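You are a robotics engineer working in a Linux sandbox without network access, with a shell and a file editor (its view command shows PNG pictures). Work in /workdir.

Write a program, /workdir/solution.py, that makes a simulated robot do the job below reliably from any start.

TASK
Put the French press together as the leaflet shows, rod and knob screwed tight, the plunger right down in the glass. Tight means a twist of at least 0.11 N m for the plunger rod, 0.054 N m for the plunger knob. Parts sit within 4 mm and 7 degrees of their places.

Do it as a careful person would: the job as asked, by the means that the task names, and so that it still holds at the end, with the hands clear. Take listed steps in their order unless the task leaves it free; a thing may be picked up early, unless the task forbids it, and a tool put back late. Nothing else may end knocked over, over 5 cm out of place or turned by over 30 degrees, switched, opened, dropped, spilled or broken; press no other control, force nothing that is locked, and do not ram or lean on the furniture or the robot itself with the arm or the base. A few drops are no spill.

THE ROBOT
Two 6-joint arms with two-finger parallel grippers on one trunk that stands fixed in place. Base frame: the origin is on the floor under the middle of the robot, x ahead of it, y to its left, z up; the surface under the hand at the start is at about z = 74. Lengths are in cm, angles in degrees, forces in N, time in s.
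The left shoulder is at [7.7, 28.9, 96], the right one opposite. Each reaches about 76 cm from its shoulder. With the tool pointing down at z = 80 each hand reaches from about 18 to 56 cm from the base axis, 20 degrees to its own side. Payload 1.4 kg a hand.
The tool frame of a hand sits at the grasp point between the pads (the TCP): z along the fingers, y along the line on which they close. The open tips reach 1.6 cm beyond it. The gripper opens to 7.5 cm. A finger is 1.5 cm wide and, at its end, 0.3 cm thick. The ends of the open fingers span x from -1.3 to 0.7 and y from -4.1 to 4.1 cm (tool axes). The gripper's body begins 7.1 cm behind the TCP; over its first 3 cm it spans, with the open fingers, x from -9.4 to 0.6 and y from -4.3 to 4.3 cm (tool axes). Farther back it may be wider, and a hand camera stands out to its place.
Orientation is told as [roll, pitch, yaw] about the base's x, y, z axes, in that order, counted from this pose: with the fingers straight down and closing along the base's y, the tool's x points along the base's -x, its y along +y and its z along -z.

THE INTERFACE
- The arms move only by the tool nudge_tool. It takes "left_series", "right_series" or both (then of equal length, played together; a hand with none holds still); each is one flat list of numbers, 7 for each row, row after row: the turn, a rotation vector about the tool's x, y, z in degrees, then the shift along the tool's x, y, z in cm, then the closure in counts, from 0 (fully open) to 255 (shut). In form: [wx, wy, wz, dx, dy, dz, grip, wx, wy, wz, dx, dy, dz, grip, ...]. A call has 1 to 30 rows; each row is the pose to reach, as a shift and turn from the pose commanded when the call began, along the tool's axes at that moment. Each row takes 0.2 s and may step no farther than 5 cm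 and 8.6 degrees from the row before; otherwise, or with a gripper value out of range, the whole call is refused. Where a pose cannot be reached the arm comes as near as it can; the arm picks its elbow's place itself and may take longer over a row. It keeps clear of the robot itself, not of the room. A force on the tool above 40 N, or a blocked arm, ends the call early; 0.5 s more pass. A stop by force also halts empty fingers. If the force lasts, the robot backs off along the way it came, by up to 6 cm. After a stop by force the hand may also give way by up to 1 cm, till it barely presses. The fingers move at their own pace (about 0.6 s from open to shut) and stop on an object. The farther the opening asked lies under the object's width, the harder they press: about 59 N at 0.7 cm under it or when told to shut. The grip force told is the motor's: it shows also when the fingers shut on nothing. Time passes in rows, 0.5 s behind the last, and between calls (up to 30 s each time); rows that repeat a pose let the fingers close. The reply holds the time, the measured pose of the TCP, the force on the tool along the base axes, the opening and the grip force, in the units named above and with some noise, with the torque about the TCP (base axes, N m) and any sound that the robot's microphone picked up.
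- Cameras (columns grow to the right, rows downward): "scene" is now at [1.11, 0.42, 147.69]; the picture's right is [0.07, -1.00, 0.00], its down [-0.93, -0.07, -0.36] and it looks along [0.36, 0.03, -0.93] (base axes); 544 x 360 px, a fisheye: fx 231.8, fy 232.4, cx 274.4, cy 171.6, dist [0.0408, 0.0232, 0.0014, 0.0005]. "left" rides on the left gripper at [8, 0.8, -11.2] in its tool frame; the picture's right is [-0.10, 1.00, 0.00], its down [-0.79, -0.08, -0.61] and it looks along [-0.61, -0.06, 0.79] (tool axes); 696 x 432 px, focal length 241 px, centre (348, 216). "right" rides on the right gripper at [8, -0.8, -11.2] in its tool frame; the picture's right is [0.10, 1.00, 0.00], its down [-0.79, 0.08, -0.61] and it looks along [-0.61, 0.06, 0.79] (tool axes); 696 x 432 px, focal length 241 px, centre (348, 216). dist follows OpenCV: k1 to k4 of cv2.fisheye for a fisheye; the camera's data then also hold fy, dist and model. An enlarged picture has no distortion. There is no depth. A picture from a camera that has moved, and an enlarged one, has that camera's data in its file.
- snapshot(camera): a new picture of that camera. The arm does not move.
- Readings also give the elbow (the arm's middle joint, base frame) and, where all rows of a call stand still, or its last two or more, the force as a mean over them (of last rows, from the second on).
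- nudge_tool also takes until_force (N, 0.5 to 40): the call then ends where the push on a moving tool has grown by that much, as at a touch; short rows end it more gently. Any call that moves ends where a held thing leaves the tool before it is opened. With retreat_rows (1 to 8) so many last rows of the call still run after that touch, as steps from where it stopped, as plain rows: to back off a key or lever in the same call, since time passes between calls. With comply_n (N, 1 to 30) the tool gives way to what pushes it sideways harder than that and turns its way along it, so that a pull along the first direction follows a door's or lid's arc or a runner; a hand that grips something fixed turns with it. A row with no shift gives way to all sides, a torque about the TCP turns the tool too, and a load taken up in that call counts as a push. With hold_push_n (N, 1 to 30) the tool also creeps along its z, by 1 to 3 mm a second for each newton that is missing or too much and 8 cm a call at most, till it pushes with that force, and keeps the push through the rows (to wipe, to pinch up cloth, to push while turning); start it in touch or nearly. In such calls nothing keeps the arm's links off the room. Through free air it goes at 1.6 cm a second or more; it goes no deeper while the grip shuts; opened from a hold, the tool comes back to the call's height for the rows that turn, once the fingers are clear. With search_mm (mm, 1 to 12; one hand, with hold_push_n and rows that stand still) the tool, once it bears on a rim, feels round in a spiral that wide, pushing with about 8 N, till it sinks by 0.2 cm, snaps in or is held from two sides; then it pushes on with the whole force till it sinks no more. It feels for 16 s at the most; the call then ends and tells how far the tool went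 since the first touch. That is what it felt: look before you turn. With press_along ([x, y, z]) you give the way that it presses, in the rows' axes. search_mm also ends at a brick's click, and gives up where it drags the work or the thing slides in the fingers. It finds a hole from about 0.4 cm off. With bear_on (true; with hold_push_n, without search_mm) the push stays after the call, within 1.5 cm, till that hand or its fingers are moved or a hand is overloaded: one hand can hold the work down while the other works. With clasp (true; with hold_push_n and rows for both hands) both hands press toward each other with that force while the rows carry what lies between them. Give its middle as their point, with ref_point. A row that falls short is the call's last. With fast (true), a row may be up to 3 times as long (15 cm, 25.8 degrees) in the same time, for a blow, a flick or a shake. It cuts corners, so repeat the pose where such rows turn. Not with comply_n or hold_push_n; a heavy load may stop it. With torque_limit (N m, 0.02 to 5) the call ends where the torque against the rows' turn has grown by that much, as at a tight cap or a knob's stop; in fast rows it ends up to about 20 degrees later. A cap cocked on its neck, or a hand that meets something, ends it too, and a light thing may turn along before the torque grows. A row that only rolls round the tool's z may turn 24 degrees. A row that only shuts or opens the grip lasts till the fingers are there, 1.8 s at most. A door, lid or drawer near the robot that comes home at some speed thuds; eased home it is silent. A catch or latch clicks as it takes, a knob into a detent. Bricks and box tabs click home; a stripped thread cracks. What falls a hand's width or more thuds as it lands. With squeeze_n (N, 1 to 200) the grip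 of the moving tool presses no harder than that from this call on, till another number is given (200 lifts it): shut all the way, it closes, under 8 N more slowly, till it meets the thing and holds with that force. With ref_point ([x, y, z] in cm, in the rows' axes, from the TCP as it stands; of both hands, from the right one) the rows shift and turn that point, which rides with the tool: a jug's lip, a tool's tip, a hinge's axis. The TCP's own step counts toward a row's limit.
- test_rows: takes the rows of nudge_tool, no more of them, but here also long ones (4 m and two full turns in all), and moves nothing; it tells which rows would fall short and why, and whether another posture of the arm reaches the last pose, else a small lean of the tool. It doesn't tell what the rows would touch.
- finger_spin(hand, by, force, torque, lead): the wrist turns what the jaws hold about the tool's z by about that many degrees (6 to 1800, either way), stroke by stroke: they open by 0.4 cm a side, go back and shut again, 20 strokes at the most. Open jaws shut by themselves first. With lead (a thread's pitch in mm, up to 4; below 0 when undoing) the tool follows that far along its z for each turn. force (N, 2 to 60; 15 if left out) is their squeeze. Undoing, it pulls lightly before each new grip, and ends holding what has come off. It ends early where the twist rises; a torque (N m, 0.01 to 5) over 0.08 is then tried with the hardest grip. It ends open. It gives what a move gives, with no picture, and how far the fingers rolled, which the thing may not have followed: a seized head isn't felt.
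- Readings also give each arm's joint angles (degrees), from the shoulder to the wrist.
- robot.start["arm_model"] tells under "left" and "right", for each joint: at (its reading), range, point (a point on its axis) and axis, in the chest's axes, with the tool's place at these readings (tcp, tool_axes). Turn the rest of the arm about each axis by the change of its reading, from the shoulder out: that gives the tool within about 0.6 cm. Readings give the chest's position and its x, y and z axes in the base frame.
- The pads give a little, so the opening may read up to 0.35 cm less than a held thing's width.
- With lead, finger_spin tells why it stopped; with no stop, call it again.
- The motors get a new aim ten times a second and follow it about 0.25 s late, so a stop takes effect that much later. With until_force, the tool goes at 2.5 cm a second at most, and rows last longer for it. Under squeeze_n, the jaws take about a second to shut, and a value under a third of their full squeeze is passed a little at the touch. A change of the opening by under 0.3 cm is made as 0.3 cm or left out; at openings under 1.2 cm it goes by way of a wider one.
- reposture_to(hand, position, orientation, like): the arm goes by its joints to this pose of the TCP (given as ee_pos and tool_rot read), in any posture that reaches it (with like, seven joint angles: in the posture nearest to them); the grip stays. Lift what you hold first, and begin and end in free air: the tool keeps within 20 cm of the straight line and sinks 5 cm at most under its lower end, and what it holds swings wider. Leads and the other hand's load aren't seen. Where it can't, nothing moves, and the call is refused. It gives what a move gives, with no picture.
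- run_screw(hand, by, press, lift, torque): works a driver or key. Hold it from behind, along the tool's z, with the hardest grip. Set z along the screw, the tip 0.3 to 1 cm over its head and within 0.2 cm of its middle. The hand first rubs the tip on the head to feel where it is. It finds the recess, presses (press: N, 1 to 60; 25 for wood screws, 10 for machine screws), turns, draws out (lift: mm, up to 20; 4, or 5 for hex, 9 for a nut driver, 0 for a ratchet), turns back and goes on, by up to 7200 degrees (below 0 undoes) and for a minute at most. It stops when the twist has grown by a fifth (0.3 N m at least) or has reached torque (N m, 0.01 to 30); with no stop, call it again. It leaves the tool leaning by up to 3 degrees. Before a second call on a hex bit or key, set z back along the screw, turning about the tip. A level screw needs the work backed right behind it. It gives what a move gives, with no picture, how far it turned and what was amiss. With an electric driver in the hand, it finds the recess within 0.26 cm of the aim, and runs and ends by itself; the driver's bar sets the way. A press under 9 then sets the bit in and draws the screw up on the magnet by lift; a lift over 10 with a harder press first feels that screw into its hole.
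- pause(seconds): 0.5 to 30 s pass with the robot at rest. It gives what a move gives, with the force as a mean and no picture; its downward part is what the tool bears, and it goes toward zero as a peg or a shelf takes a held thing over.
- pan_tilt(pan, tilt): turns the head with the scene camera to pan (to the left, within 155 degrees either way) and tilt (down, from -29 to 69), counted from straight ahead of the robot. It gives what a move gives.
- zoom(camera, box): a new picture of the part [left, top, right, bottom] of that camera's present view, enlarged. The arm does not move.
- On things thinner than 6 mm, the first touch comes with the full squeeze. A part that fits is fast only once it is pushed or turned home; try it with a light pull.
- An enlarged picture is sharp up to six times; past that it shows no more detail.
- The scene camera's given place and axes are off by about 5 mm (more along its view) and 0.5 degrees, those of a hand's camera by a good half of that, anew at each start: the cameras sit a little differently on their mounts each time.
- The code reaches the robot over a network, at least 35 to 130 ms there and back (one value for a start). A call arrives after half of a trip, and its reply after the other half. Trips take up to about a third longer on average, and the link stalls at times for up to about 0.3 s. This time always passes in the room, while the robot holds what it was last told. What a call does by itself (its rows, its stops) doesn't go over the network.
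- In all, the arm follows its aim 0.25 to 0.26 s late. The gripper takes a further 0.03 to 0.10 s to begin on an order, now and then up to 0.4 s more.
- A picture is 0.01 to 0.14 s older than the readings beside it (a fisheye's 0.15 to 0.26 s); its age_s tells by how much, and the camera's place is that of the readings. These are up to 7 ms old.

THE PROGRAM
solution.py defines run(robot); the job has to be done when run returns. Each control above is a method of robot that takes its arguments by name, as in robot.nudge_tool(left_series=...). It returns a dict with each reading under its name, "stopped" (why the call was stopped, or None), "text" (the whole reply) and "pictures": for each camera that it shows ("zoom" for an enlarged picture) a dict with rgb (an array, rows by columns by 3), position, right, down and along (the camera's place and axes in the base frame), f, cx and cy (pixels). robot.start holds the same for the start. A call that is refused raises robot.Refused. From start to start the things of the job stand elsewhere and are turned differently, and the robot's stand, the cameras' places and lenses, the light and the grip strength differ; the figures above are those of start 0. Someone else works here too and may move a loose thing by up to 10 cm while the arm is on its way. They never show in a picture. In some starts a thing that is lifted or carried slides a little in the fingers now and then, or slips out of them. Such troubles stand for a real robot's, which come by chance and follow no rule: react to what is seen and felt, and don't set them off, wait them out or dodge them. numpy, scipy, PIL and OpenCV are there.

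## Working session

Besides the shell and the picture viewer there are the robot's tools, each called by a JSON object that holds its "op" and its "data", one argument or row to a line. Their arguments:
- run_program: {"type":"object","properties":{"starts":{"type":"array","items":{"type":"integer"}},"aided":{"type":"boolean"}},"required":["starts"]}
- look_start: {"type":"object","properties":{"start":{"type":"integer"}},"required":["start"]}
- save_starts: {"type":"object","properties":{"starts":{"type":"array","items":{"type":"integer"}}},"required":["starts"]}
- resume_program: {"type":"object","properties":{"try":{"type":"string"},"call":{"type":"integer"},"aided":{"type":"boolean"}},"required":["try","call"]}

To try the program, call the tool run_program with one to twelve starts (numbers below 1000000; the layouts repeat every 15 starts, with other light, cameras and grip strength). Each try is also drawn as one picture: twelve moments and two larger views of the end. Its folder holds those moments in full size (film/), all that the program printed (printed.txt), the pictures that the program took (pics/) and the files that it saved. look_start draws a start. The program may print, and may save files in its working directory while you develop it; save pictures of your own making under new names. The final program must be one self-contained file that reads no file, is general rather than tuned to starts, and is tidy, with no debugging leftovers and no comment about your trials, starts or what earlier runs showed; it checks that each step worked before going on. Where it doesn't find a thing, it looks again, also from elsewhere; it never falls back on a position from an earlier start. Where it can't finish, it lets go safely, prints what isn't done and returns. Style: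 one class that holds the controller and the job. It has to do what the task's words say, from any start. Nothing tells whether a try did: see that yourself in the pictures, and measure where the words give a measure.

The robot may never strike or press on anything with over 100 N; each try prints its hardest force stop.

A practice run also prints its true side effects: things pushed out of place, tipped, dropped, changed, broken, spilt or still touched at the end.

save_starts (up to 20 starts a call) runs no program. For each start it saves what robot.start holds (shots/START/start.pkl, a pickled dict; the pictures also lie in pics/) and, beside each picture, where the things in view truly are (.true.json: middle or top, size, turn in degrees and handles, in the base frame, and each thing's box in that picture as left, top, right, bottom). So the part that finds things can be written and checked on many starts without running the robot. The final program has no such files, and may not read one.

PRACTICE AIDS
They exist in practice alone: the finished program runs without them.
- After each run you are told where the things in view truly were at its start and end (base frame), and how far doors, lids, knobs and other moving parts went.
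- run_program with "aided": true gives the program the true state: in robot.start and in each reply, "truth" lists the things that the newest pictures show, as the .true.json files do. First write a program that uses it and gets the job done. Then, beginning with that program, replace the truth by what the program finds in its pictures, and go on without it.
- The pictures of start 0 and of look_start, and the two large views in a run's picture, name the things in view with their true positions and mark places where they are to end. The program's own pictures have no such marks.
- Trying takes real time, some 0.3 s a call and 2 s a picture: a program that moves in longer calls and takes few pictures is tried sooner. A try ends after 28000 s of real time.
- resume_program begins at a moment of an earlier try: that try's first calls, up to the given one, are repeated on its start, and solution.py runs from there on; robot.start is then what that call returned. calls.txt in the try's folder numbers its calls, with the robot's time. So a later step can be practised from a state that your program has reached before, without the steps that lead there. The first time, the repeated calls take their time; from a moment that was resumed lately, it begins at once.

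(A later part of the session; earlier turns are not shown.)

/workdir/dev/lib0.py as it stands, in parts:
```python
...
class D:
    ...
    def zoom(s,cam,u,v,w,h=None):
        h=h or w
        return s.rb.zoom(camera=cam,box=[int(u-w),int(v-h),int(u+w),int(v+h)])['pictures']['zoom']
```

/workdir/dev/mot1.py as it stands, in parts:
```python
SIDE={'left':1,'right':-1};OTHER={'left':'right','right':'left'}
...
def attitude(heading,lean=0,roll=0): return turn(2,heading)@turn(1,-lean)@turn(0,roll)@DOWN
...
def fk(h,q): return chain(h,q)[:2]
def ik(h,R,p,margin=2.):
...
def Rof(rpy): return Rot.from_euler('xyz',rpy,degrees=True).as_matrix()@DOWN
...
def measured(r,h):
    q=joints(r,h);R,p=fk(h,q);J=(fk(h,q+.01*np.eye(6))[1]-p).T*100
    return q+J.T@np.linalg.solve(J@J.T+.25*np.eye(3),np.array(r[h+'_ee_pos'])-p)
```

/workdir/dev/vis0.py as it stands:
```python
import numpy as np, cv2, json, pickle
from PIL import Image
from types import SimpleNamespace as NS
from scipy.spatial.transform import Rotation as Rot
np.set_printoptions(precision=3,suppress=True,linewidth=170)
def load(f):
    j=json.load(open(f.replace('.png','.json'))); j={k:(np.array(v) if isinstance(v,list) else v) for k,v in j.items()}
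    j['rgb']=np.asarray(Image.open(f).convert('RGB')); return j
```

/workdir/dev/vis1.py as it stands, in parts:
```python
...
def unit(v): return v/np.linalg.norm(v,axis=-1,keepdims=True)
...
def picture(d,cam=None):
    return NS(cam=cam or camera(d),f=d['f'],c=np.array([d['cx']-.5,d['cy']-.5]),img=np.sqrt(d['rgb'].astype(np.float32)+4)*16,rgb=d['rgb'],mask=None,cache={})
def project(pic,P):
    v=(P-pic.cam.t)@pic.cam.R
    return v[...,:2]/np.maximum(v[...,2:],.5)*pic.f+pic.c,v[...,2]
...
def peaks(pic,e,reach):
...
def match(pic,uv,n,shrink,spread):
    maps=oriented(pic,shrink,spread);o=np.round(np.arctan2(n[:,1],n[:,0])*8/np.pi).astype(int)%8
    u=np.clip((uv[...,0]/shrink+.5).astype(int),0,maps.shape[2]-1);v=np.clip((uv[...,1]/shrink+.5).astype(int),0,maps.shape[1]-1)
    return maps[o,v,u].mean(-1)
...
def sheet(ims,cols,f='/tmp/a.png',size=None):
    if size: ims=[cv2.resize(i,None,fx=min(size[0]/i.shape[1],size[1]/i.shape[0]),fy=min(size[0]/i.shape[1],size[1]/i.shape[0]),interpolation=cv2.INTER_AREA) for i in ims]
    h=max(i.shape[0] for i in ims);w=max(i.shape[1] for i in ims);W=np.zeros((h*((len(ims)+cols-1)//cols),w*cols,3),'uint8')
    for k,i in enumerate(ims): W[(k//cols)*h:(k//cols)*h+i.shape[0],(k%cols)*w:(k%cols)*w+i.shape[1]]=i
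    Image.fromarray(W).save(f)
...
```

View /tmp/a.png

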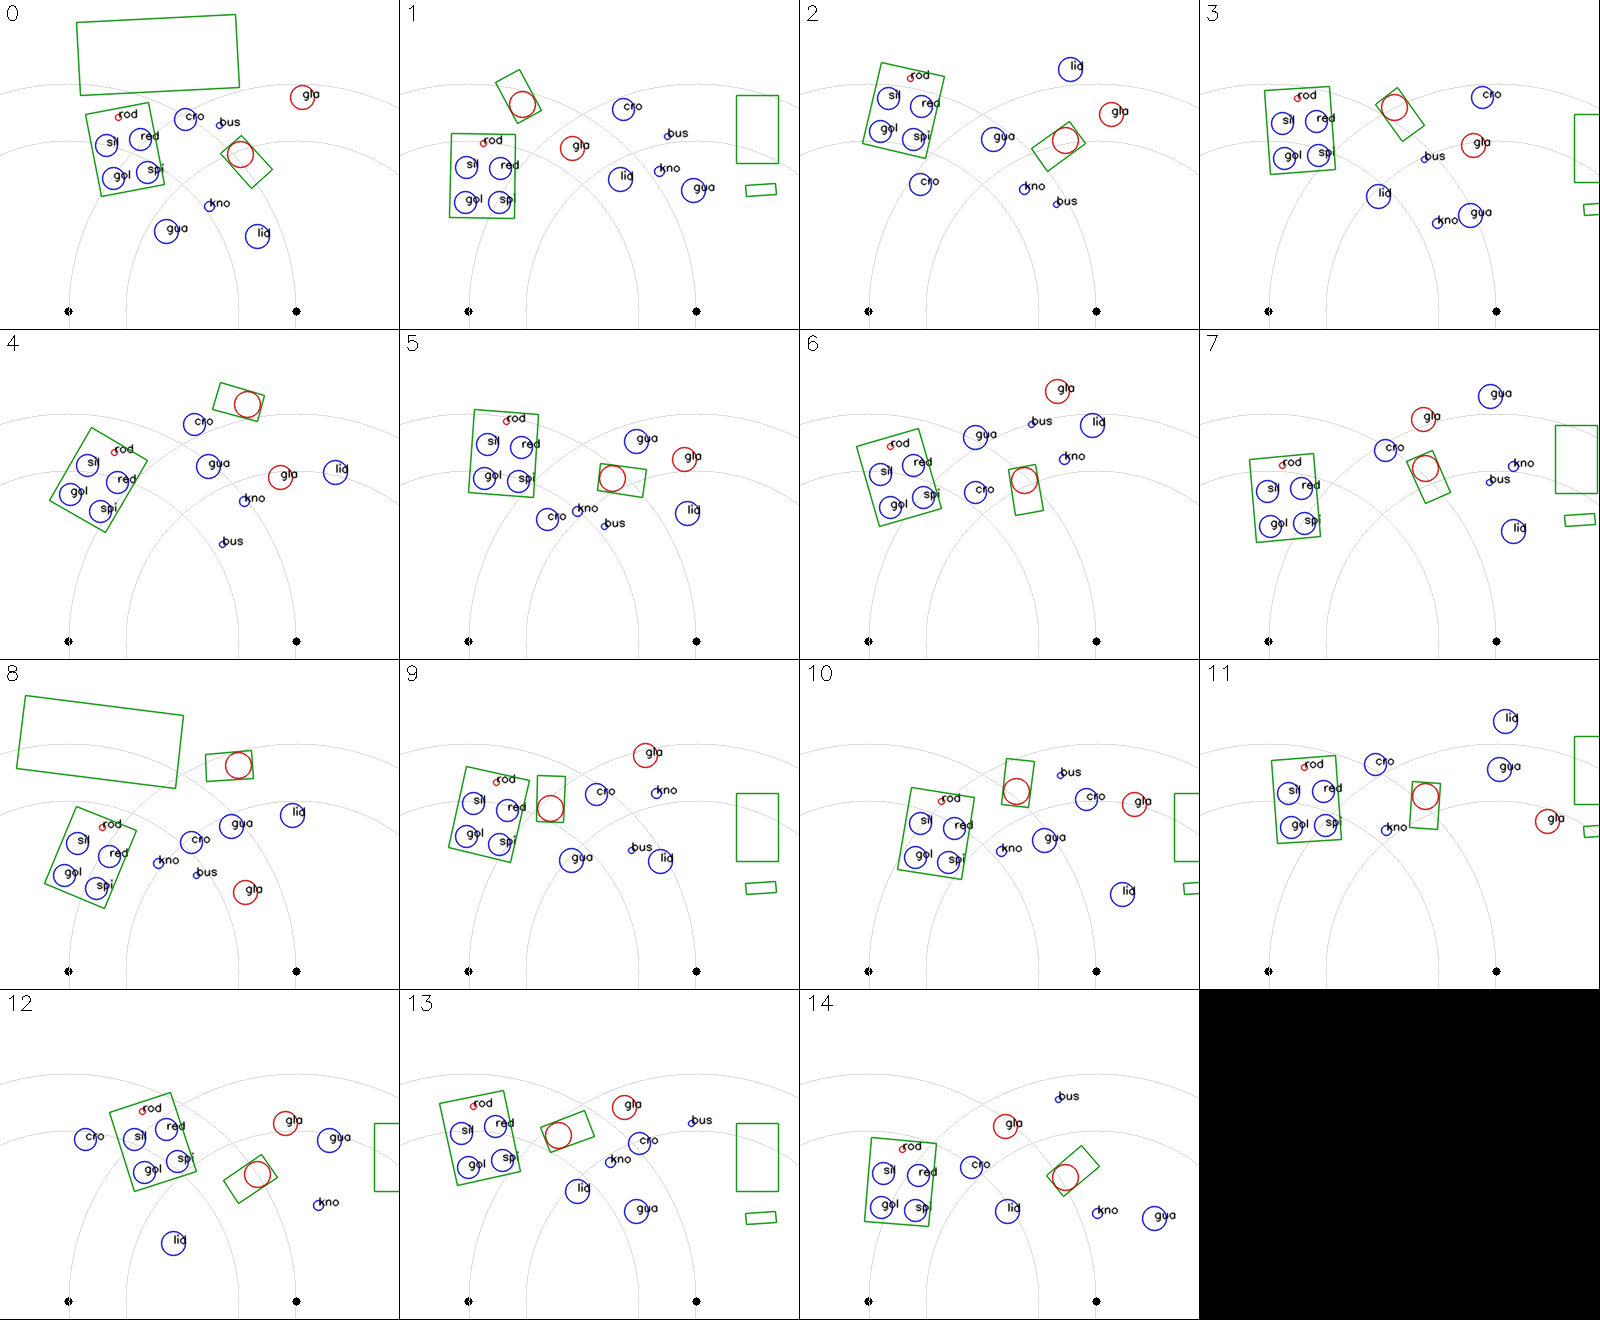

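```bash
cd /workdir/dev; cat > t6.py <<'EOF'
for f in ('vis0','vis1','mot1'): exec(open(f+'.py').read())
ims=[]
for s,h in ((0,'left'),(4,'right'),(7,'left'),(9,'right')):
    st=pickle.load(open(f'../shots/{s}/start.pkl','rb'));d=st['pictures'][h];pic=picture(d);R,p=fk(h,measured(st,h))
    im=cv2.resize((255*(d['rgb']/255.)**.6).astype('uint8'),None,fx=2.2,fy=2.2,interpolation=cv2.INTER_CUBIC)
    for y in (-3.75,3.75,-4.05,4.05):
        for x,z in ((0,0),(.35,1.6),(-.35,1.6),(.7,0),(.7,-3),(.7,-7.1)):
            u,v=(project(pic,p+R@[x,y,z])[0]+.5)*2.2-.5;cv2.circle(im,(int(u*16),int(v*16)),24,(0,255,255),-1,cv2.LINE_AA,4)
    ims.append(im[420:,380:1160])
    print(h,R.T@(pic.cam.t-p),pic.f,pic.c)
sheet(ims,2)
EOF
python3 t6.py
```

```text
left [  7.997   0.782 -11.109] 240.7 [347.5 215.5]
right [  7.955  -0.836 -11.217] 240.7 [347.5 215.5]
left [  8.03    0.766 -11.102] 240.7 [347.5 215.5]
right [  8.057  -0.765 -11.196] 240.7 [347.5 215.5]
```

View /tmp/a.png

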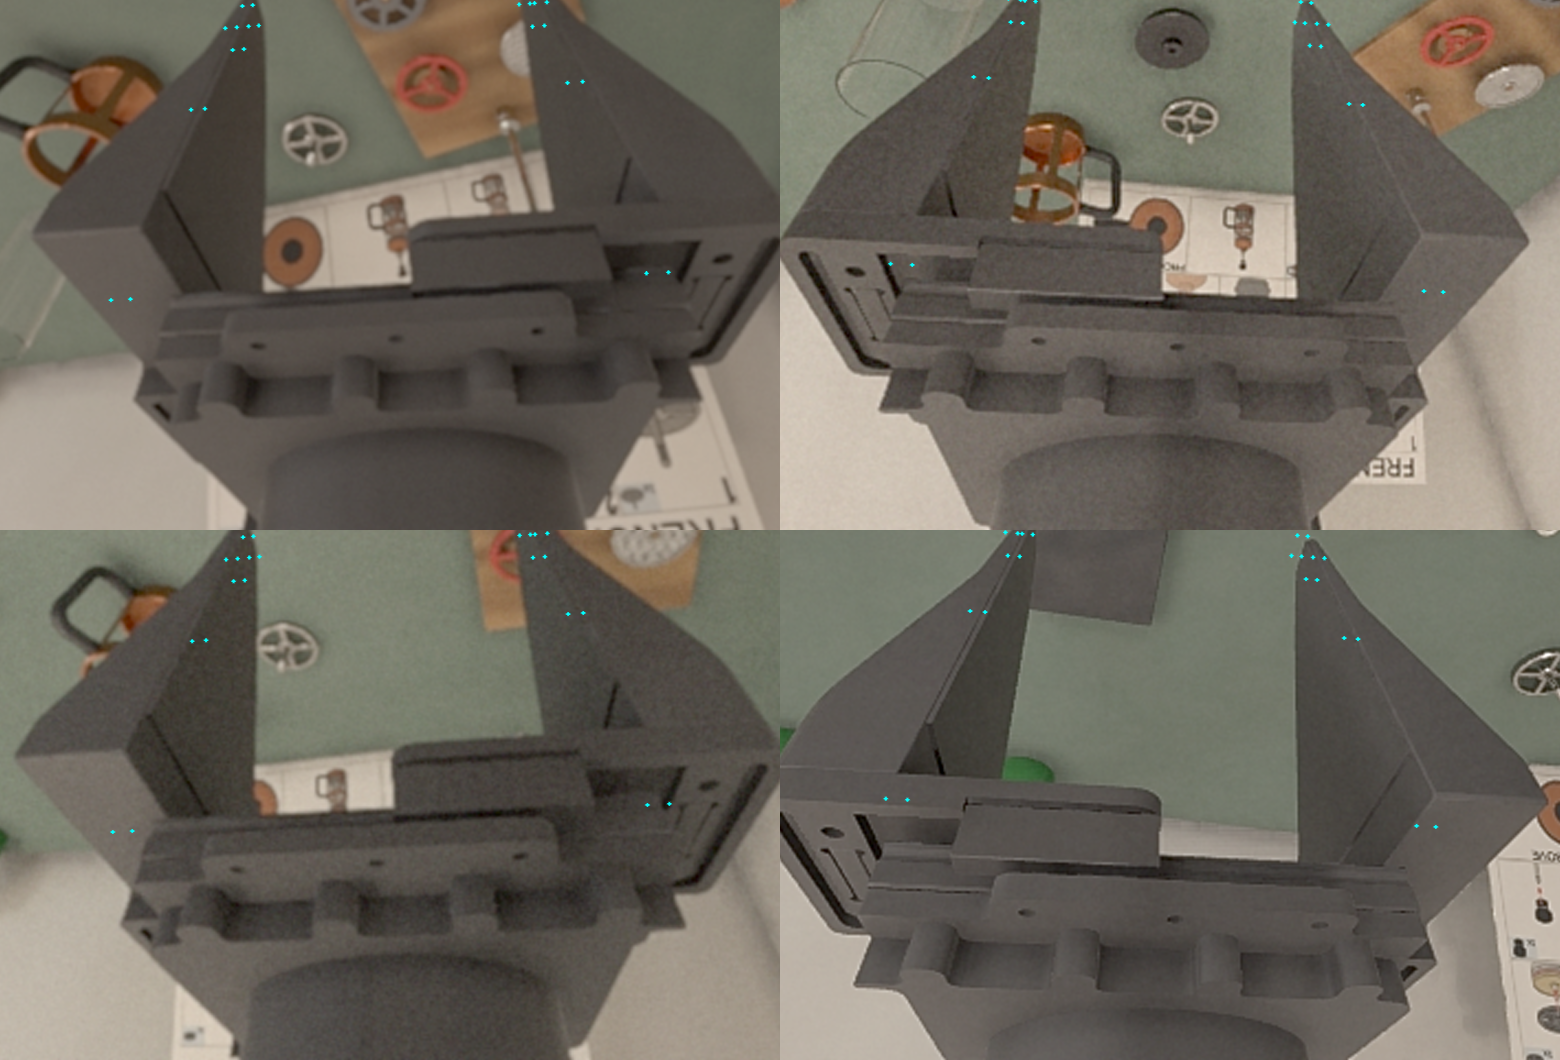

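```bash
cd /workdir/dev; cat > t6.py <<'EOF'
for f in ('vis0','vis1','mot1'): exec(open(f+'.py').read())
ims=[]
for s,h in ((9,'right'),):
    st=pickle.load(open(f'../shots/{s}/start.pkl','rb'));d=st['pictures'][h]
    k=4;x0,y0=160,180
    im=cv2.resize((255*np.clip(d['rgb'][y0:,x0:540]/160.,0,1)**.8).astype('uint8'),None,fx=k,fy=k,interpolation=cv2.INTER_CUBIC)
    for u in range(x0,540,20):
        for v in range(y0,432,20):
            c=(int((u-x0+.5)*k),int((v-y0+.5)*k));cv2.drawMarker(im,c,(255,255,0),0,5)
            if v==y0: cv2.putText(im,str(u),(c[0],14),0,.45,(255,255,0))
            if u==x0: cv2.putText(im,str(v),(4,c[1]+4),0,.45,(255,255,0))
    ims.append(im)
sheet(ims,1)
EOF
python3 t6.py
```

```text
(no output)
```

View /tmp/a.png

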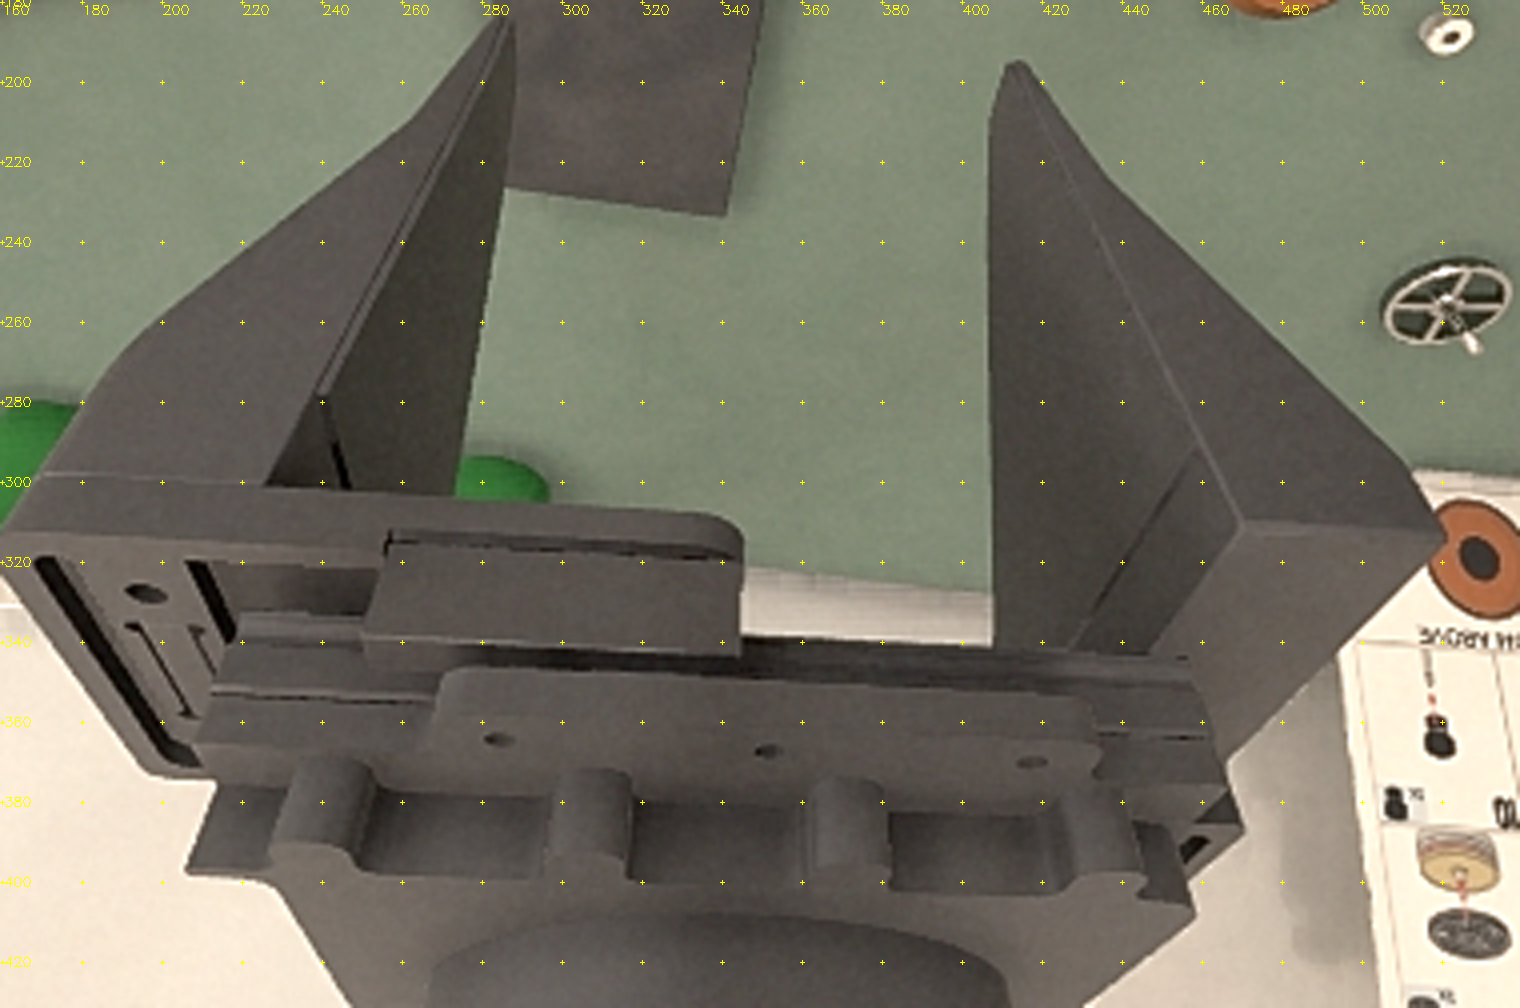

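```bash
cd /workdir/dev; cat > t7.py <<'EOF'
for f in ('vis0','vis1','mot1'): exec(open(f+'.py').read())
from scipy.optimize import least_squares
PICS=[]
for s in range(15):
  for h in SIDE:
    st=pickle.load(open(f'../shots/{s}/start.pkl','rb'));pic=picture(st['pictures'][h]);R,p=fk(h,measured(st,h))
    pic.t0=R.T@(pic.cam.t-p);pic.R0=R.T@pic.cam.R;pic.h=h;PICS.append(pic)
for h in SIDE:
    t=np.array([p.t0 for p in PICS if p.h==h]);R=Rot.from_matrix([p.R0 for p in PICS if p.h==h]);print(h,t.mean(0),t.std(0),R.mean().as_matrix().T.ravel().round(4),(R*R.mean().inv()).as_rotvec(degrees=True).std(0))
    for p in PICS:
        if p.h==h: p.t0=t.mean(0);p.R0=R.mean().as_matrix()
def setcam(pic,m): pic.cam.t=pic.t0+m[3:];pic.cam.R=Rot.from_rotvec(m[:3],degrees=True).as_matrix()@pic.R0
pic=PICS[19];setcam(pic,np.zeros(6))
def back(u,v,ax,val):
    u,v=u/4+159.5,v/4+179.5;d=pic.cam.R@[(u-pic.c[0])/pic.f,(v-pic.c[1])/pic.f,1];return pic.cam.t+d*(val-pic.cam.t[ax])/d[ax]
for u,v,ax,val in ((990,120,1,3.75),(993,640,1,3.75),(514,60,1,-3.75),(455,497,1,-3.75),(1018,60,2,1.6),(1243,522,1,3.75),(270,485,1,-3.75),(1028,66,0,.4),(1112,178,0,.55),(1410,466,0,.55),(410,120,0,.55),(135,340,0,.55)): print(back(u,v,ax,val))
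def lines(g):
    return np.array([[(g[0],3.75,0),(g[1],3.75,-2.6)],[(.45,g[2],1.2),(.55,g[3],-.5)],[(.55,g[4],-1.2),(.55,g[5],-3.9)]])
def points(g):
    L=lines(g);L=np.concatenate([L,L*[1,-1,1]]);k=np.linspace(0,1,12)[:,None]
    return (L[:,:1]+k*(L[:,1:]-L[:,:1])).reshape(-1,3),np.repeat(unit(L[:,1]-L[:,0]),12,0)
def edge(pic,g):
    P,T=points(g);uv=project(pic,P)[0];t=unit(project(pic,P+.01*T)[0]-uv);return NS(uv=uv,n=t[:,::-1]*[1,-1])
pickle.dump(0,open('/tmp/x','wb'))
import sys
if len(sys.argv)>1:
  g=np.array(eval(sys.argv[1]));M=np.zeros((30,6))
  for i,pic in enumerate(PICS):
    setcam(pic,M[i]);e=edge(pic,g);P,_=points(g);G=np.stack(np.meshgrid(*[np.arange(-.6,.61,.06)]*3),-1).reshape(-1,3)
    s=match(pic,project(pic,P-G[:,None])[0],e.n,1,1);M[i,3:]=G[s.argmax()]
  for reach in (4,3,2,2):
    obs=[]
    for i,pic in enumerate(PICS):
        setcam(pic,M[i]);e=edge(pic,g);s,w=peaks(pic,e,reach);k=w.argmax(1);j=np.arange(len(k));obs.append((e.uv+e.n*s[j,k][:,None],e.n,w[j,k]))
    def res(x):
        r=[x[6:].reshape(30,6)/[.3,.3,.3,.2,.2,.2]]
        for i,pic in enumerate(PICS):
            setcam(pic,x[6+6*i:12+6*i]);uv,n,w=obs[i];r.append(((project(pic,points(x[:6])[0])[0]-uv)*n).sum(1)*w/.4)
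        return np.concatenate([a.ravel() for a in r])
    S=np.zeros((180+30*72,186));S[:180,6:]=np.eye(180);S[180:,:6]=1
    for i in range(30): S[180+72*i:252+72*i,6+6*i:12+6*i]=1
    s=least_squares(res,np.r_[g,M.ravel()],loss='soft_l1',jac_sparsity=S,max_nfev=40);g=s.x[:6];M=s.x[6:].reshape(30,6);print(g,np.median(abs(s.fun[180:]))*.4)
  print(M.round(2));print(M[::2].mean(0),M[1::2].mean(0),M.std(0))
EOF
python3 t7.py
```

```text
left [  8.      0.789 -11.095] [0.025 0.016 0.02 ] [-0.098  0.995 -0.    -0.787 -0.077 -0.612 -0.609 -0.059  0.791] [0.059 0.053 0.05 ]
right [  8.009  -0.791 -11.242] [0.033 0.041 0.023] [ 0.097  0.995 -0.    -0.787  0.077 -0.612 -0.609  0.06   0.791] [0.04  0.046 0.063]
[-0.442  3.75   0.793]
[-4.896  3.75  -5.053]
[-0.66  -3.75   1.712]
[-4.529 -3.75  -3.593]
[0.188 4.203 1.6  ]
[ 1.407  3.75  -7.063]
[ 1.267 -3.75  -7.112]
[0.4   4.19  1.101]
[ 0.55   4.606 -1.699]
[ 0.55   6.294 -5.825]
[ 0.55  -4.321 -1.615]
[ 0.55  -5.832 -5.27 ]
```

```bash
cd /workdir/dev; time python3 t7.py "[-1.45,-3.4,4.05,4.3,4.4,5.4]" | tail -36
```

```text
[ 0.55  -5.832 -5.27 ]
[-2.053 -3.744  4.008  4.236  4.331  5.429] 0.08987737779965752
[-2.041 -3.698  3.98   4.203  4.282  5.405] 0.07620174336699782
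[-2.035 -3.697  3.977  4.203  4.284  5.401] 0.07718918885118707
[-2.035 -3.698  3.977  4.203  4.284  5.401] 0.07484312303548639
[[-0.31 -0.02  0.28 -0.3  -0.16 -0.37]
 [-0.14 -0.32  0.13 -0.58 -0.12  0.39]
 [ 0.1  -0.1   0.05 -0.6  -0.28  0.49]
 [ 0.11  0.04 -0.27 -0.51  0.08  0.25]
 [-0.17 -0.14  0.09 -0.19  0.09  0.04]
 [ 0.02 -0.02 -0.34 -0.31  0.17  0.26]
 [ 0.03 -0.45 -0.09 -0.53  0.12 -0.16]
 [ 0.19 -0.14 -0.16 -0.13 -0.07 -0.07]
 [ 0.2  -0.14 -0.13  0.01  0.26 -0.27]
 [ 0.02 -0.04  0.    0.02 -0.15 -0.29]
 [ 0.17  0.35  0.01 -0.18 -0.01 -0.17]
 [ 0.13 -0.1  -0.13 -0.28  0.18  0.34]
 [-0.13  0.36  0.08  0.33  0.08 -0.51]
 [-0.12 -0.13 -0.05 -0.63  0.03  0.8 ]
 [ 0.02  0.11 -0.02 -0.46  0.07 -0.4 ]
 [ 0.09 -0.09 -0.3  -0.31  0.31  0.09]
 [ 0.02 -0.23 -0.01  0.04  0.22 -0.3 ]
 [ 0.24  0.02 -0.14 -0.43  0.07  0.24]
 [ 0.16  0.16 -0.02 -0.21 -0.06 -0.07]
 [ 0.22 -0.13 -0.18 -0.06 -0.1   0.26]
 [ 0.23  0.47 -0.14  0.07  0.06 -0.44]
 [ 0.14 -0.05 -0.18 -0.48  0.06  0.34]
 [ 0.11  0.18 -0.16 -0.17  0.07  0.27]
 [ 0.12  0.04 -0.16 -0.3   0.07 -0.25]
 [-0.11 -0.15 -0.05 -0.05  0.13 -0.57]
 [-0.   -0.07 -0.06 -0.51  0.13  0.75]
 [ 0.07  0.03  0.01 -0.08  0.   -0.12]
 [ 0.06 -0.13 -0.04 -0.11 -0.19  0.24]
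 [-0.09  0.08 -0.07 -0.62  0.12  0.14]
 [ 0.08 -0.28  0.33  0.12  0.03 -0.19]]
[ 0.02   0.034 -0.011 -0.196  0.047 -0.161] [ 0.078 -0.093 -0.103 -0.3    0.033  0.211] [0.132 0.195 0.146 0.246 0.133 0.352]
real	0m4.115s
user	0m3.802s
sys	0m0.513s
```

```bash
cd /workdir/dev; cat lib0.py | head -30; cat > ex6.py <<'EOF'
def fish(d,P):
    v=np.array([d['right'],d['down'],d['along']])@(np.array(P,float)-d['position']);r=np.hypot(*v[:2]);t=np.arctan2(r,v[2])
    t*=1+sum(k*t**(2*i+2) for i,k in enumerate(d['dist']))
    return d['cx']+d['f']*t*v[0]/r,d['cy']+d['fy']*t*v[1]/r
def run(robot):
    log={'start':robot.start,'tiles':[],'hand':[]};cmd={}
    park={'left':([22,29,98],0),'right':([18,-49,98],-60)}
    def path(h,q0,q1):
        R,p=fk(h,np.linspace(q0,q1,21));n=int(max(20*np.degrees(Rot.from_matrix(R[1:]@R[:-1].transpose(0,2,1)).magnitude().max())/5,20*np.linalg.norm(np.diff(p,axis=0),axis=1).max()/2.5,3))+1;return q0+(q1-q0)*(.5-.5*np.cos(np.pi*np.arange(1,n+1)/n))[:,None]
    def go(h,p,hd,lean=0):
        q0=ik(h,*cmd[h]);Q=path(h,q0,ik(h,attitude(hd,lean),np.array(p,float)));Q=np.vstack([Q,Q[-1:]])
        for i in range(0,len(Q),30):
            R0,p0=cmd[h];rows=[]
            for q in Q[i:i+30]:
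                R,p=fk(h,q);rows+=[*Rot.from_matrix(R0.T@R).as_rotvec(degrees=True),*(R0.T@(p-p0)),0]
            r=robot.nudge_tool(**{h+'_series':[float(x) for x in rows]});cmd[h]=(R,p)
            if r['stopped']: print(r['stopped']);raise SystemExit
        return r,Q[-1],Q[-1]-q0
    for h in SIDE:
        r=robot.start;robot.reposture_to(hand=h,position=list(r[h+'_ee_pos']),orientation=list(r[h+'_tool_rot']));cmd[h]=Rof(r[h+'_tool_rot']),np.array(r[h+'_ee_pos'])
        go(h,*park[h])
    robot.pan_tilt(pan=-6,tilt=58);s=robot.snapshot(camera='scene');d=s['pictures']['scene'];log['scene']=s
    for P,w in [((x,y*k,74),56) for x,k in ((31,.9),(60,1.15)) for y in (20,-5,-31)]+[((74,12,86),58)]:
        u,v=fish(d,P);log['tiles'].append(robot.zoom(camera='scene',box=[int(u-w),int(v-w),int(u+w),int(v+w)]))
    for h,s in SIDE.items():
        for p,hd,lean in (((30,12,98),-10,0),((28,20,99),-55,0),((30,0,98),25,15),((33,10,101),-15,25)):
            r,qc,dq=go(h,np.multiply(p,[1,s,1]),hd*s,lean);z=robot.snapshot(camera=h);log['hand'].append((h,qc,dq,r,z['pictures'][h],z['truth']))
        go(h,*park[h])
    pickle.dump(log,open('log.pkl','wb'))
EOF
cat vis0.py mot1.py ex6.py > ../solution.py; python3 - <<'EOF'
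for f in ('vis0','mot1'): exec(open(f+'.py').read())
for p,hd,lean in (((30,12,98),-10,0),((28,20,99),-55,0),((30,0,98),25,15),((33,10,101),-15,25)): print(ik('left',attitude(hd,lean),np.array(p,float)))
st=pickle.load(open('../shots/1/start.pkl','rb'));print({k:v for k,v in st['pictures']['scene'].items() if k!='rgb'})
EOF
```

```text
import numpy as np, pickle, cv2
from scipy.spatial.transform import Rotation as Rot
np.set_printoptions(precision=2,suppress=True,linewidth=160)
DOWN=np.diag([-1.,1,-1])
def Rof(rpy): return Rot.from_euler('xyz',rpy,degrees=True).as_matrix()@DOWN
def rpy(R): return Rot.from_matrix(R@DOWN).as_euler('xyz',degrees=True)
def proj(p,X):
    d=np.atleast_2d(X)-p['position']; v=np.c_[d@p['right'],d@p['down'],d@p['along']]
    if 'dist' in p:
        r=np.hypot(v[:,0],v[:,1]);th=np.arctan2(r,v[:,2]); k=p['dist']
        td=th*(1+k[0]*th**2+k[1]*th**4+k[2]*th**6+k[3]*th**8)
        return np.c_[p['cx']+p['f']*v[:,0]/r*td,p['cy']+p['fy']*v[:,1]/r*td]
    return v[:,:2]/v[:,2:]*p['f']+[p['cx'],p['cy']]
class D:
    def __init__(s,robot): s.rb=robot; s.r=robot.start; s.log=[]
    def pose(s,h): return Rof(s.r[h+'_tool_rot']),np.array(s.r[h+'_ee_pos'])
    def go(s,h,p,R,g=0,step=3,**k):
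        R0,p0=s.pose(h); w=Rot.from_matrix(R0.T@R).as_rotvec(degrees=True); d=R0.T@(np.array(p)-p0)
        n=int(min(28,max(1,np.ceil(np.linalg.norm(w)/8),np.ceil(np.linalg.norm(d)/step))))
        rows=[]
        for i in list(range(1,n+1))+[n]: rows+=[*(w*i/n),*(d*i/n),g]
        s.r=s.rb.nudge_tool(**{h+'_series':[float(x) for x in rows]},**k)
        if s.r['stopped']: print('STOP',s.r['stopped'])
        return s.r
    def zoom(s,cam,u,v,w,h=None):
        h=h or w
        return s.rb.zoom(camera=cam,box=[int(u-w),int(v-h),int(u+w),int(v+h)])['pictures']['zoom']
[33.515 14.846 87.753 77.401 90.    23.515]
[ 29.019   1.799 100.501  77.7    90.    -25.981]
[ 51.419  24.251  73.783  78.366 104.571  75.958]
[38.605  1.672 96.749 58.443 99.743 21.606]
{'position': array([  2.97,   2.86, 150.18]), 'right': array([ 0.353, -0.935,  0.   ]), 'down': array([-0.698, -0.264, -0.665]), 'along': array([ 0.623,  0.235, -0.747]), 'f': 231.8, 'cx': 274.4, 'cy': 171.6, 'fy': 232.4, 'dist': array([0.041, 0.023, 0.001, 0.001]), 'model': 'fisheye', 'age_s': 0.198}
```

{"op": "run_program", "data": {
  "starts": [0,1,2,3,4,5,6,7],
  "aided": true
}}

```text
start 0: the program ran to its end; ended at 46 s after 31 calls; force stops 0; side effects: none; picture: runs/012_start0/film.png
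truly, at the start (base frame, cm): press frame middle [45.4, -16.9, 78.4], turned -138.0 degrees; glass beaker middle [62.4, -31.6, 80.1], turned 131.0 degrees; cross plate middle [56.6, -0.8, 75.8], turned 88.0 degrees; silver mesh middle [49.7, 19.9, 76.2], turned -79.0 degrees; red spacer middle [51.4, 11.0, 76.2], turned -79.0 degrees; gold mesh middle [40.9, 18.1, 76.2], turned -79.0 degrees; spiral plate middle [42.6, 9.3, 76.3], turned -79.0 degrees; splash guard middle [27.0, 4.1, 75.2], turned 120.0 degrees; copper lid middle [25.8, -19.7, 75.3], turned -129.0 degrees; guide bush middle [54.9, -9.7, 74.4], turned -10.0 degrees; plunger rod middle [57.0, 16.7, 83.1], turned -169.0 degrees; plunger knob middle [33.6, -7.2, 75.5], turned 25.0 degrees; drying board middle [48.6, 15.1, 75.3], turned -79.0 degrees; press leaflet middle [73.5, 6.4, 87.3], turned -87.0 degrees
truly, at the end (base frame, cm): press frame middle [45.4, -16.9, 78.4], turned -138.0 degrees; glass beaker middle [62.4, -31.6, 80.1], turned 131.0 degrees; cross plate middle [56.6, -0.8, 75.8], turned 88.0 degrees; silver mesh middle [49.7, 19.9, 76.2], turned -79.0 degrees; red spacer middle [51.4, 11.0, 76.2], turned -79.0 degrees; gold mesh middle [40.9, 18.1, 76.2], turned -79.0 degrees; spiral plate middle [42.6, 9.3, 76.3], turned -79.0 degrees; splash guard middle [27.0, 4.1, 75.2], turned 120.0 degrees; copper lid middle [25.8, -19.7, 75.3], turned -129.0 degrees; guide bush middle [54.9, -9.7, 74.4], turned -10.0 degrees; plunger rod middle [57.0, 16.7, 83.1], turned -169.0 degrees; plunger knob middle [33.6, -7.2, 75.5], turned 25.0 degrees; price sign middle [28.0, -57.0, 77.0], turned -86.0 degrees; slate middle [44.0, -56.0, 74.7], turned -90.0 degrees; drying board middle [48.6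, 15.1, 75.3], turned -79.0 degrees

start 1: the program ran to its end; ended at 44 s after 31 calls; force stops 0; side effects: none; picture: runs/012_start1/film.png
truly, at the start (base frame, cm): press frame middle [62.6, 16.8, 78.4], turned 28.0 degrees; glass beaker middle [48.9, 2.6, 80.1], turned 124.0 degrees; cross plate middle [59.3, -10.8, 75.8], turned -100.0 degrees; silver mesh middle [43.8, 30.6, 76.2], turned -91.0 degrees; red spacer middle [43.6, 21.6, 76.2], turned -91.0 degrees; gold mesh middle [34.8, 30.8, 76.2], turned -91.0 degrees; spiral plate middle [34.6, 21.8, 76.3], turned -91.0 degrees; splash guard middle [37.9, -29.3, 75.2], turned -130.0 degrees; copper lid middle [40.7, -9.9, 75.3], turned 9.0 degrees; guide bush middle [52.2, -22.3, 74.4], turned 160.0 degrees; plunger rod middle [50.2, 26.0, 83.1], turned 179.0 degrees; plunger knob middle [42.9, -20.2, 75.5], turned 80.0 degrees; price sign middle [38.0, -47.0, 77.0], turned -86.0 degrees; drying board middle [41.7, 26.2, 75.3], turned -91.0 degrees; slate middle [54.0, -46.0, 74.7], turned -90.0 degrees
truly, at the end (base frame, cm): press frame middle [62.6, 16.8, 78.4], turned 28.0 degrees; glass beaker middle [48.9, 2.6, 80.1], turned 124.0 degrees; cross plate middle [59.3, -10.8, 75.8], turned -100.0 degrees; silver mesh middle [43.8, 30.6, 76.2], turned -91.0 degrees; red spacer middle [43.6, 21.6, 76.2], turned -91.0 degrees; gold mesh middle [34.8, 30.8, 76.2], turned -91.0 degrees; spiral plate middle [34.6, 21.8, 76.3], turned -91.0 degrees; splash guard middle [37.9, -29.3, 75.2], turned -130.0 degrees; copper lid middle [40.7, -9.9, 75.3], turned 9.0 degrees; guide bush middle [52.2, -22.3, 74.4], turned 160.0 degrees; plunger rod middle [50.2, 26.0, 83.1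], turned 179.0 degrees; plunger knob middle [42.9, -20.2, 75.5], turned 80.0 degrees; price sign middle [38.0, -47.0, 77.0], turned -86.0 degrees; drying board middle [41.7, 26.2, 75.3], turned -91.0 degrees; slate middle [54.0, -46.0, 74.7], turned -90.0 degrees

start 2: the program ran to its end; ended at 46 s after 31 calls; force stops 0; side effects: none; picture: runs/012_start2/film.png
truly, at the start (base frame, cm): press frame middle [49.5, -20.0, 78.4], turned 126.0 degrees; glass beaker middle [58.0, -33.9, 80.1], turned -109.0 degrees; cross plate middle [39.5, 16.4, 75.8], turned 128.0 degrees; silver mesh middle [62.0, 24.7, 76.2], turned -103.0 degrees; red spacer middle [59.9, 16.0, 76.2], turned -103.0 degrees; gold mesh middle [53.3, 26.8, 76.2], turned -103.0 degrees; spiral plate middle [51.2, 18.1, 76.3], turned -103.0 degrees; splash guard middle [51.2, -2.9, 75.2], turned -71.0 degrees; copper lid middle [69.6, -23.2, 75.3], turned -42.0 degrees; guide bush middle [34.2, -19.6, 74.4], turned -99.0 degrees; plunger rod middle [67.3, 18.8, 83.1], turned 167.0 degrees; plunger knob middle [38.1, -11.1, 75.5], turned 24.0 degrees; drying board middle [59.0, 20.8, 75.3], turned -103.0 degrees
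truly, at the end (base frame, cm): press frame middle [49.5, -20.0, 78.4], turned 126.0 degrees; glass beaker middle [58.0, -33.9, 80.1], turned -109.0 degrees; cross plate middle [39.5, 16.4, 75.8], turned 128.0 degrees; silver mesh middle [62.0, 24.7, 76.2], turned -103.0 degrees; red spacer middle [59.9, 16.0, 76.2], turned -103.0 degrees; gold mesh middle [53.3, 26.8, 76.2], turned -103.0 degrees; spiral plate middle [51.2, 18.1, 76.3], turned -103.0 degrees; splash guard middle [51.2, -2.9, 75.2], turned -71.0 degrees; copper lid middle [69.6, -23.2, 75.3], turned -42.0 degrees; guide bush middle [34.2, -19.6, 74.4], turned -99.0 degrees; plunger rod middle [67.3, 18.8, 83.1], turned 167.0 degrees; plunger knob middle [38.1, -11.1, 75.5], turned 24.0 degrees; price sign middle [38.0, -57.0, 77.0], turned -86.0 degrees; slate middle [54.0, -56.0, 74.7], turned -90.0 degrees; drying board middle [59.0, 20.8, 75.3], turned -103.0 degrees

start 3: the program ran to its end; ended at 45 s after 31 calls; force stops 0; side effects: none; picture: runs/012_start3/film.png
truly, at the start (base frame, cm): press frame middle [57.8, -4.6, 78.4], turned -144.0 degrees; glass beaker middle [49.7, -23.9, 80.1], turned -59.0 degrees; cross plate middle [62.3, -26.3, 75.8], turned 56.0 degrees; silver mesh middle [55.4, 26.4, 76.2], turned -86.0 degrees; red spacer middle [56.0, 17.4, 76.2], turned -86.0 degrees; gold mesh middle [46.4, 25.7, 76.2], turned -86.0 degrees; spiral plate middle [47.0, 16.8, 76.3], turned -86.0 degrees; splash guard middle [31.4, -23.2, 75.2], turned -71.0 degrees; copper lid middle [36.4, 1.1, 75.3], turned 96.0 degrees; guide bush middle [46.1, -11.2, 74.4], turned 26.0 degrees; plunger rod middle [62.2, 22.3, 83.1], turned -176.0 degrees;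 plunger knob middle [29.3, -14.4, 75.5], turned -153.0 degrees; price sign middle [33.0, -57.0, 77.0], turned -86.0 degrees; drying board middle [53.7, 21.7, 75.3], turned -86.0 degrees; slate middle [49.0, -56.0, 74.7], turned -90.0 degrees
truly, at the end (base frame, cm): press frame middle [57.8, -4.6, 78.4], turned -144.0 degrees; glass beaker middle [49.7, -23.9, 80.1], turned -59.0 degrees; cross plate middle [62.3, -26.3, 75.8], turned 56.0 degrees; silver mesh middle [55.4, 26.4, 76.2], turned -86.0 degrees; red spacer middle [56.0, 17.4, 76.2], turned -86.0 degrees; gold mesh middle [46.4, 25.7, 76.2], turned -86.0 degrees; spiral plate middle [47.0, 16.8, 76.3], turned -86.0 degrees; splash guard middle [31.4, -23.2, 75.2], turned -71.0 degrees; copper lid middle [36.4, 1.1, 75.3], turned 96.0 degrees; guide bush middle [46.1, -11.2, 74.4], turned 26.0 degrees; plunger rod middle [62.2, 22.3, 83.1], turned -176.0 degrees; plunger knob middle [29.3, -14.4, 75.5], turned -153.0 degrees; price sign middle [33.0, -57.0, 77.0], turned -86.0 degrees; slate middle [49.0, -56.0, 74.7], turned -90.0 degrees; drying board middle [53.7, 21.7, 75.3], turned -86.0 degrees

start 4: the program ran to its end; ended at 46 s after 31 calls; force stops 0; side effects: none; picture: runs/012_start4/film.png
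truly, at the start (base frame, cm): press frame middle [69.0, -14.8, 78.4], turned 74.0 degrees; glass beaker middle [49.3, -25.8, 80.1], turned -71.0 degrees; cross plate middle [63.2, -3.1, 75.8], turned -3.0 degrees; silver mesh middle [52.4, 24.9, 76.2], turned -120.0 degrees; red spacer middle [48.0, 17.1, 76.2], turned -120.0 degrees; gold mesh middle [44.6, 29.4, 76.2], turned -120.0 degrees; spiral plate middle [40.2, 21.6, 76.3], turned -120.0 degrees; splash guard middle [52.1, -6.8, 75.2], turned 19.0 degrees; copper lid middle [50.4, -40.3, 75.3], turned -46.0 degrees; guide bush middle [31.5, -10.6, 74.4], turned 101.0 degrees; plunger rod middle [55.8, 17.8, 83.1], turned 150.0 degrees; plunger knob middle [42.8, -16.3, 75.5], turned -121.0 degrees; drying board middle [48.5, 22.0, 75.3], turned -120.0 degrees
truly, at the end (base frame, cm): press frame middle [69.0, -14.8, 78.4], turned 74.0 degrees; glass beaker middle [49.3, -25.8, 80.1], turned -71.0 degrees; cross plate middle [63.2, -3.1, 75.8], turned -3.0 degrees; silver mesh middle [52.4, 24.9, 76.2], turned -120.0 degrees; red spacer middle [48.0, 17.1, 76.2], turned -120.0 degrees; gold mesh middle [44.6, 29.4, 76.2], turned -120.0 degrees; spiral plate middle [40.2, 21.6, 76.3], turned -120.0 degrees; splash guard middle [52.1, -6.8, 75.2], turned 19.0 degrees; copper lid middle [50.4, -40.3, 75.3], turned -46.0 degrees; guide bush middle [31.5, -10.6, 74.4], turned 101.0 degrees; plunger rod middle [55.8, 17.8, 83.1], turned 150.0 degrees; plunger knob middle [42.8, -16.3, 75.5], turned -121.0 degrees; price sign middle [38.0, -57.0, 77.0], turned -86.0 degrees; drying board middle [48.5, 22.0, 75.3], turned -120.0 degrees; slate middle [54.0, -56.0, 74.7], turned -90.0 degrees

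start 5: the program ran to its end; ended at 46 s after 31 calls; force stops 0; side effects: none; picture: runs/012_start5/film.png
truly, at the start (base frame, cm): press frame middle [48.5, -10.4, 78.4], turned -98.0 degrees; glass beaker middle [53.9, -26.9, 80.1], turned -163.0 degrees; cross plate middle [38.2, 9.2, 75.8], turned 171.0 degrees; silver mesh middle [57.8, 25.1, 76.2], turned -94.0 degrees; red spacer middle [57.2, 16.1, 76.2], turned -94.0 degrees; gold mesh middle [48.9, 25.7, 76.2], turned -94.0 degrees; spiral plate middle [48.2, 16.7, 76.3], turned -94.0 degrees; splash guard middle [58.7, -14.2, 75.2], turned 10.0 degrees; copper lid middle [39.7, -27.6, 75.3], turned 2.0 degrees; guide bush middle [36.2, -5.7, 74.4], turned -83.0 degrees; plunger rod middle [64.0, 20.1, 83.1], turned 176.0 degrees; plunger knob middle [40.3, 1.2, 75.5], turned 24.0 degrees; drying board middle [55.5, 20.7, 75.3], turned -94.0 degrees
truly, at the end (base frame, cm): press frame middle [48.5, -10.4, 78.4], turned -98.0 degrees; glass beaker middle [53.9, -26.9, 80.1], turned -163.0 degrees; cross plate middle [38.2, 9.2, 75.8], turned 171.0 degrees; silver mesh middle [57.8, 25.1, 76.2], turned -94.0 degrees; red spacer middle [57.2, 16.1, 76.2], turned -94.0 degrees; gold mesh middle [48.9, 25.7, 76.2], turned -94.0 degrees; spiral plate middle [48.2, 16.7, 76.3], turned -94.0 degrees; splash guard middle [58.7, -14.2, 75.2], turned 10.0 degrees; copper lid middle [39.7, -27.6, 75.3], turned 2.0 degrees; guide bush middle [36.2, -5.7, 74.4], turned -83.0 degrees; plunger rod middle [64.0, 20.1, 83.1], turned 176.0 degrees; plunger knob middle [40.3, 1.2, 75.5], turned 24.0 degrees; price sign middle [38.0, -57.0, 77.0], turned -86.0 degrees; drying board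 middle [55.5, 20.7, 75.3], turned -94.0 degrees; slate middle [54.0, -56.0, 74.7], turned -90.0 degrees

start 6: the program crashed; ended at 1 s after 1 calls; force stops 0; side effects: none; picture: runs/012_start6/film.png
truly, at the start (base frame, cm): press frame middle [45.9, -11.4, 78.4], turned -171.0 degrees; glass beaker middle [71.8, -19.7, 80.1], turned 99.0 degrees; cross plate middle [45.3, 1.8, 75.8], turned 6.0 degrees; silver mesh middle [49.9, 26.8, 76.2], turned -74.0 degrees; red spacer middle [52.4, 18.2, 76.2], turned -74.0 degrees; gold mesh middle [41.3, 24.3, 76.2], turned -74.0 degrees; spiral plate middle [43.8, 15.6, 76.3], turned -74.0 degrees; splash guard middle [59.8, 1.8, 75.2], turned 7.0 degrees; copper lid middle [62.9, -29.0, 75.3], turned -170.0 degrees; guide bush middle [63.1, -13.0, 74.4], turned -165.0 degrees; plunger rod middle [57.4, 24.3, 83.1], turned -164.0 degrees; plunger knob middle [53.8, -21.6, 75.5], turned 171.0 degrees; drying board middle [49.2, 21.9, 75.3], turned -74.0 degrees
truly, at the end (base frame, cm): press frame middle [45.9, -11.4, 78.4], turned -171.0 degrees; glass beaker middle [71.8, -19.7, 80.1], turned 99.0 degrees; cross plate middle [45.3, 1.8, 75.8], turned 6.0 degrees; silver mesh middle [49.9, 26.8, 76.2], turned -74.0 degrees; red spacer middle [52.4, 18.2, 76.2], turned -74.0 degrees; gold mesh middle [41.3, 24.3, 76.2], turned -74.0 degrees; spiral plate middle [43.8, 15.6, 76.3], turned -74.0 degrees; splash guard middle [59.8, 1.8, 75.2], turned 7.0 degrees; copper lid middle [62.9, -29.0, 75.3], turned -170.0 degrees; guide bush middle [63.1, -13.0, 74.4], turned -165.0 degrees; plunger rod middle [57.4, 24.3, 83.1], turned -164.0 degrees; plunger knob middle [53.8, -21.6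, 75.5], turned 171.0 degrees; drying board middle [49.2, 21.9, 75.3], turned -74.0 degrees
Traceback (most recent call last):
  File "solution.py", line 76, in run
    go(h,*park[h])
    ~~^^^^^^^^^^^^
  File "solution.py", line 66, in go
    q0=ik(h,*cmd[h]);Q=path(h,q0,ik(h,attitude(hd,lean),np.array(p,float)));Q=np.vstack([Q,Q[-1:]])
                       ~~~~^^^^^^^^^^^^^^^^^^^^^^^^^^^^^^^^^^^^^^^^^^^^^^^^
  File "solution.py", line 64, in path
    R,p=fk(h,np.linspace(q0,q1,21));n=int(max(20*np.degrees(Rot.from_matrix(R[1:]@R[:-1].transpose(0,2,1)).magnitude().max())/5,20*np.linalg.norm(np.diff(p,axis=0),axis=1).max()/2.5,3))+1;return q0+(q1-q0)*(.5-.5*np.cos(np.pi*np.arange(1,n+1)/n))[:,None]
             ~~~~~~~~~~~^^^^^^^^^^
TypeError: unsupported operand type(s) for -: 'float' and 'NoneType'

start 7: the program ran to its end; ended at 45 s after 31 calls; force stops 0; side effects: none; picture: runs/012_start7/film.png
truly, at the start (base frame, cm): press frame middle [49.3, -12.2, 78.4], turned -157.0 degrees; glass beaker middle [64.4, -10.9, 80.1], turned -84.0 degrees; cross plate middle [56.2, -0.7, 75.8], turned -1.0 degrees; silver mesh middle [45.4, 30.3, 76.2], turned -85.0 degrees; red spacer middle [46.2, 21.3, 76.2], turned -85.0 degrees; gold mesh middle [36.4, 29.5, 76.2], turned -85.0 degrees; spiral plate middle [37.2, 20.5, 76.3], turned -85.0 degrees; splash guard middle [70.6, -28.4, 75.2], turned -97.0 degrees; copper lid middle [35.0, -34.5, 75.3], turned -180.0 degrees; guide bush middle [48.0, -28.2, 74.4], turned 4.0 degrees; plunger rod middle [52.3, 26.3, 83.1], turned -175.0 degrees; plunger knob middle [52.1, -34.4, 75.5], turned 165.0 degrees; price sign middle [38.0, -52.0, 77.0], turned -86.0 degrees; drying board middle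 [43.8, 25.6, 75.3], turned -85.0 degrees; slate middle [54.0, -51.0, 74.7], turned -90.0 degrees
truly, at the end (base frame, cm): press frame middle [49.3, -12.2, 78.4], turned -157.0 degrees; glass beaker middle [64.4, -10.9, 80.1], turned -84.0 degrees; cross plate middle [56.2, -0.7, 75.8], turned -1.0 degrees; silver mesh middle [45.4, 30.3, 76.2], turned -85.0 degrees; red spacer middle [46.2, 21.3, 76.2], turned -85.0 degrees; gold mesh middle [36.4, 29.5, 76.2], turned -85.0 degrees; spiral plate middle [37.2, 20.5, 76.3], turned -85.0 degrees; splash guard middle [70.6, -28.4, 75.2], turned -97.0 degrees; copper lid middle [35.0, -34.5, 75.3], turned -180.0 degrees; guide bush middle [48.0, -28.2, 74.4], turned 4.0 degrees; plunger rod middle [52.3, 26.3, 83.1], turned -175.0 degrees; plunger knob middle [52.1, -34.4, 75.5], turned 165.0 degrees; price sign middle [38.0, -52.0, 77.0], turned -86.0 degrees; drying board middle [43.8, 25.6, 75.3], turned -85.0 degrees; slate middle [54.0, -51.0, 74.7], turned -90.0 degrees
```

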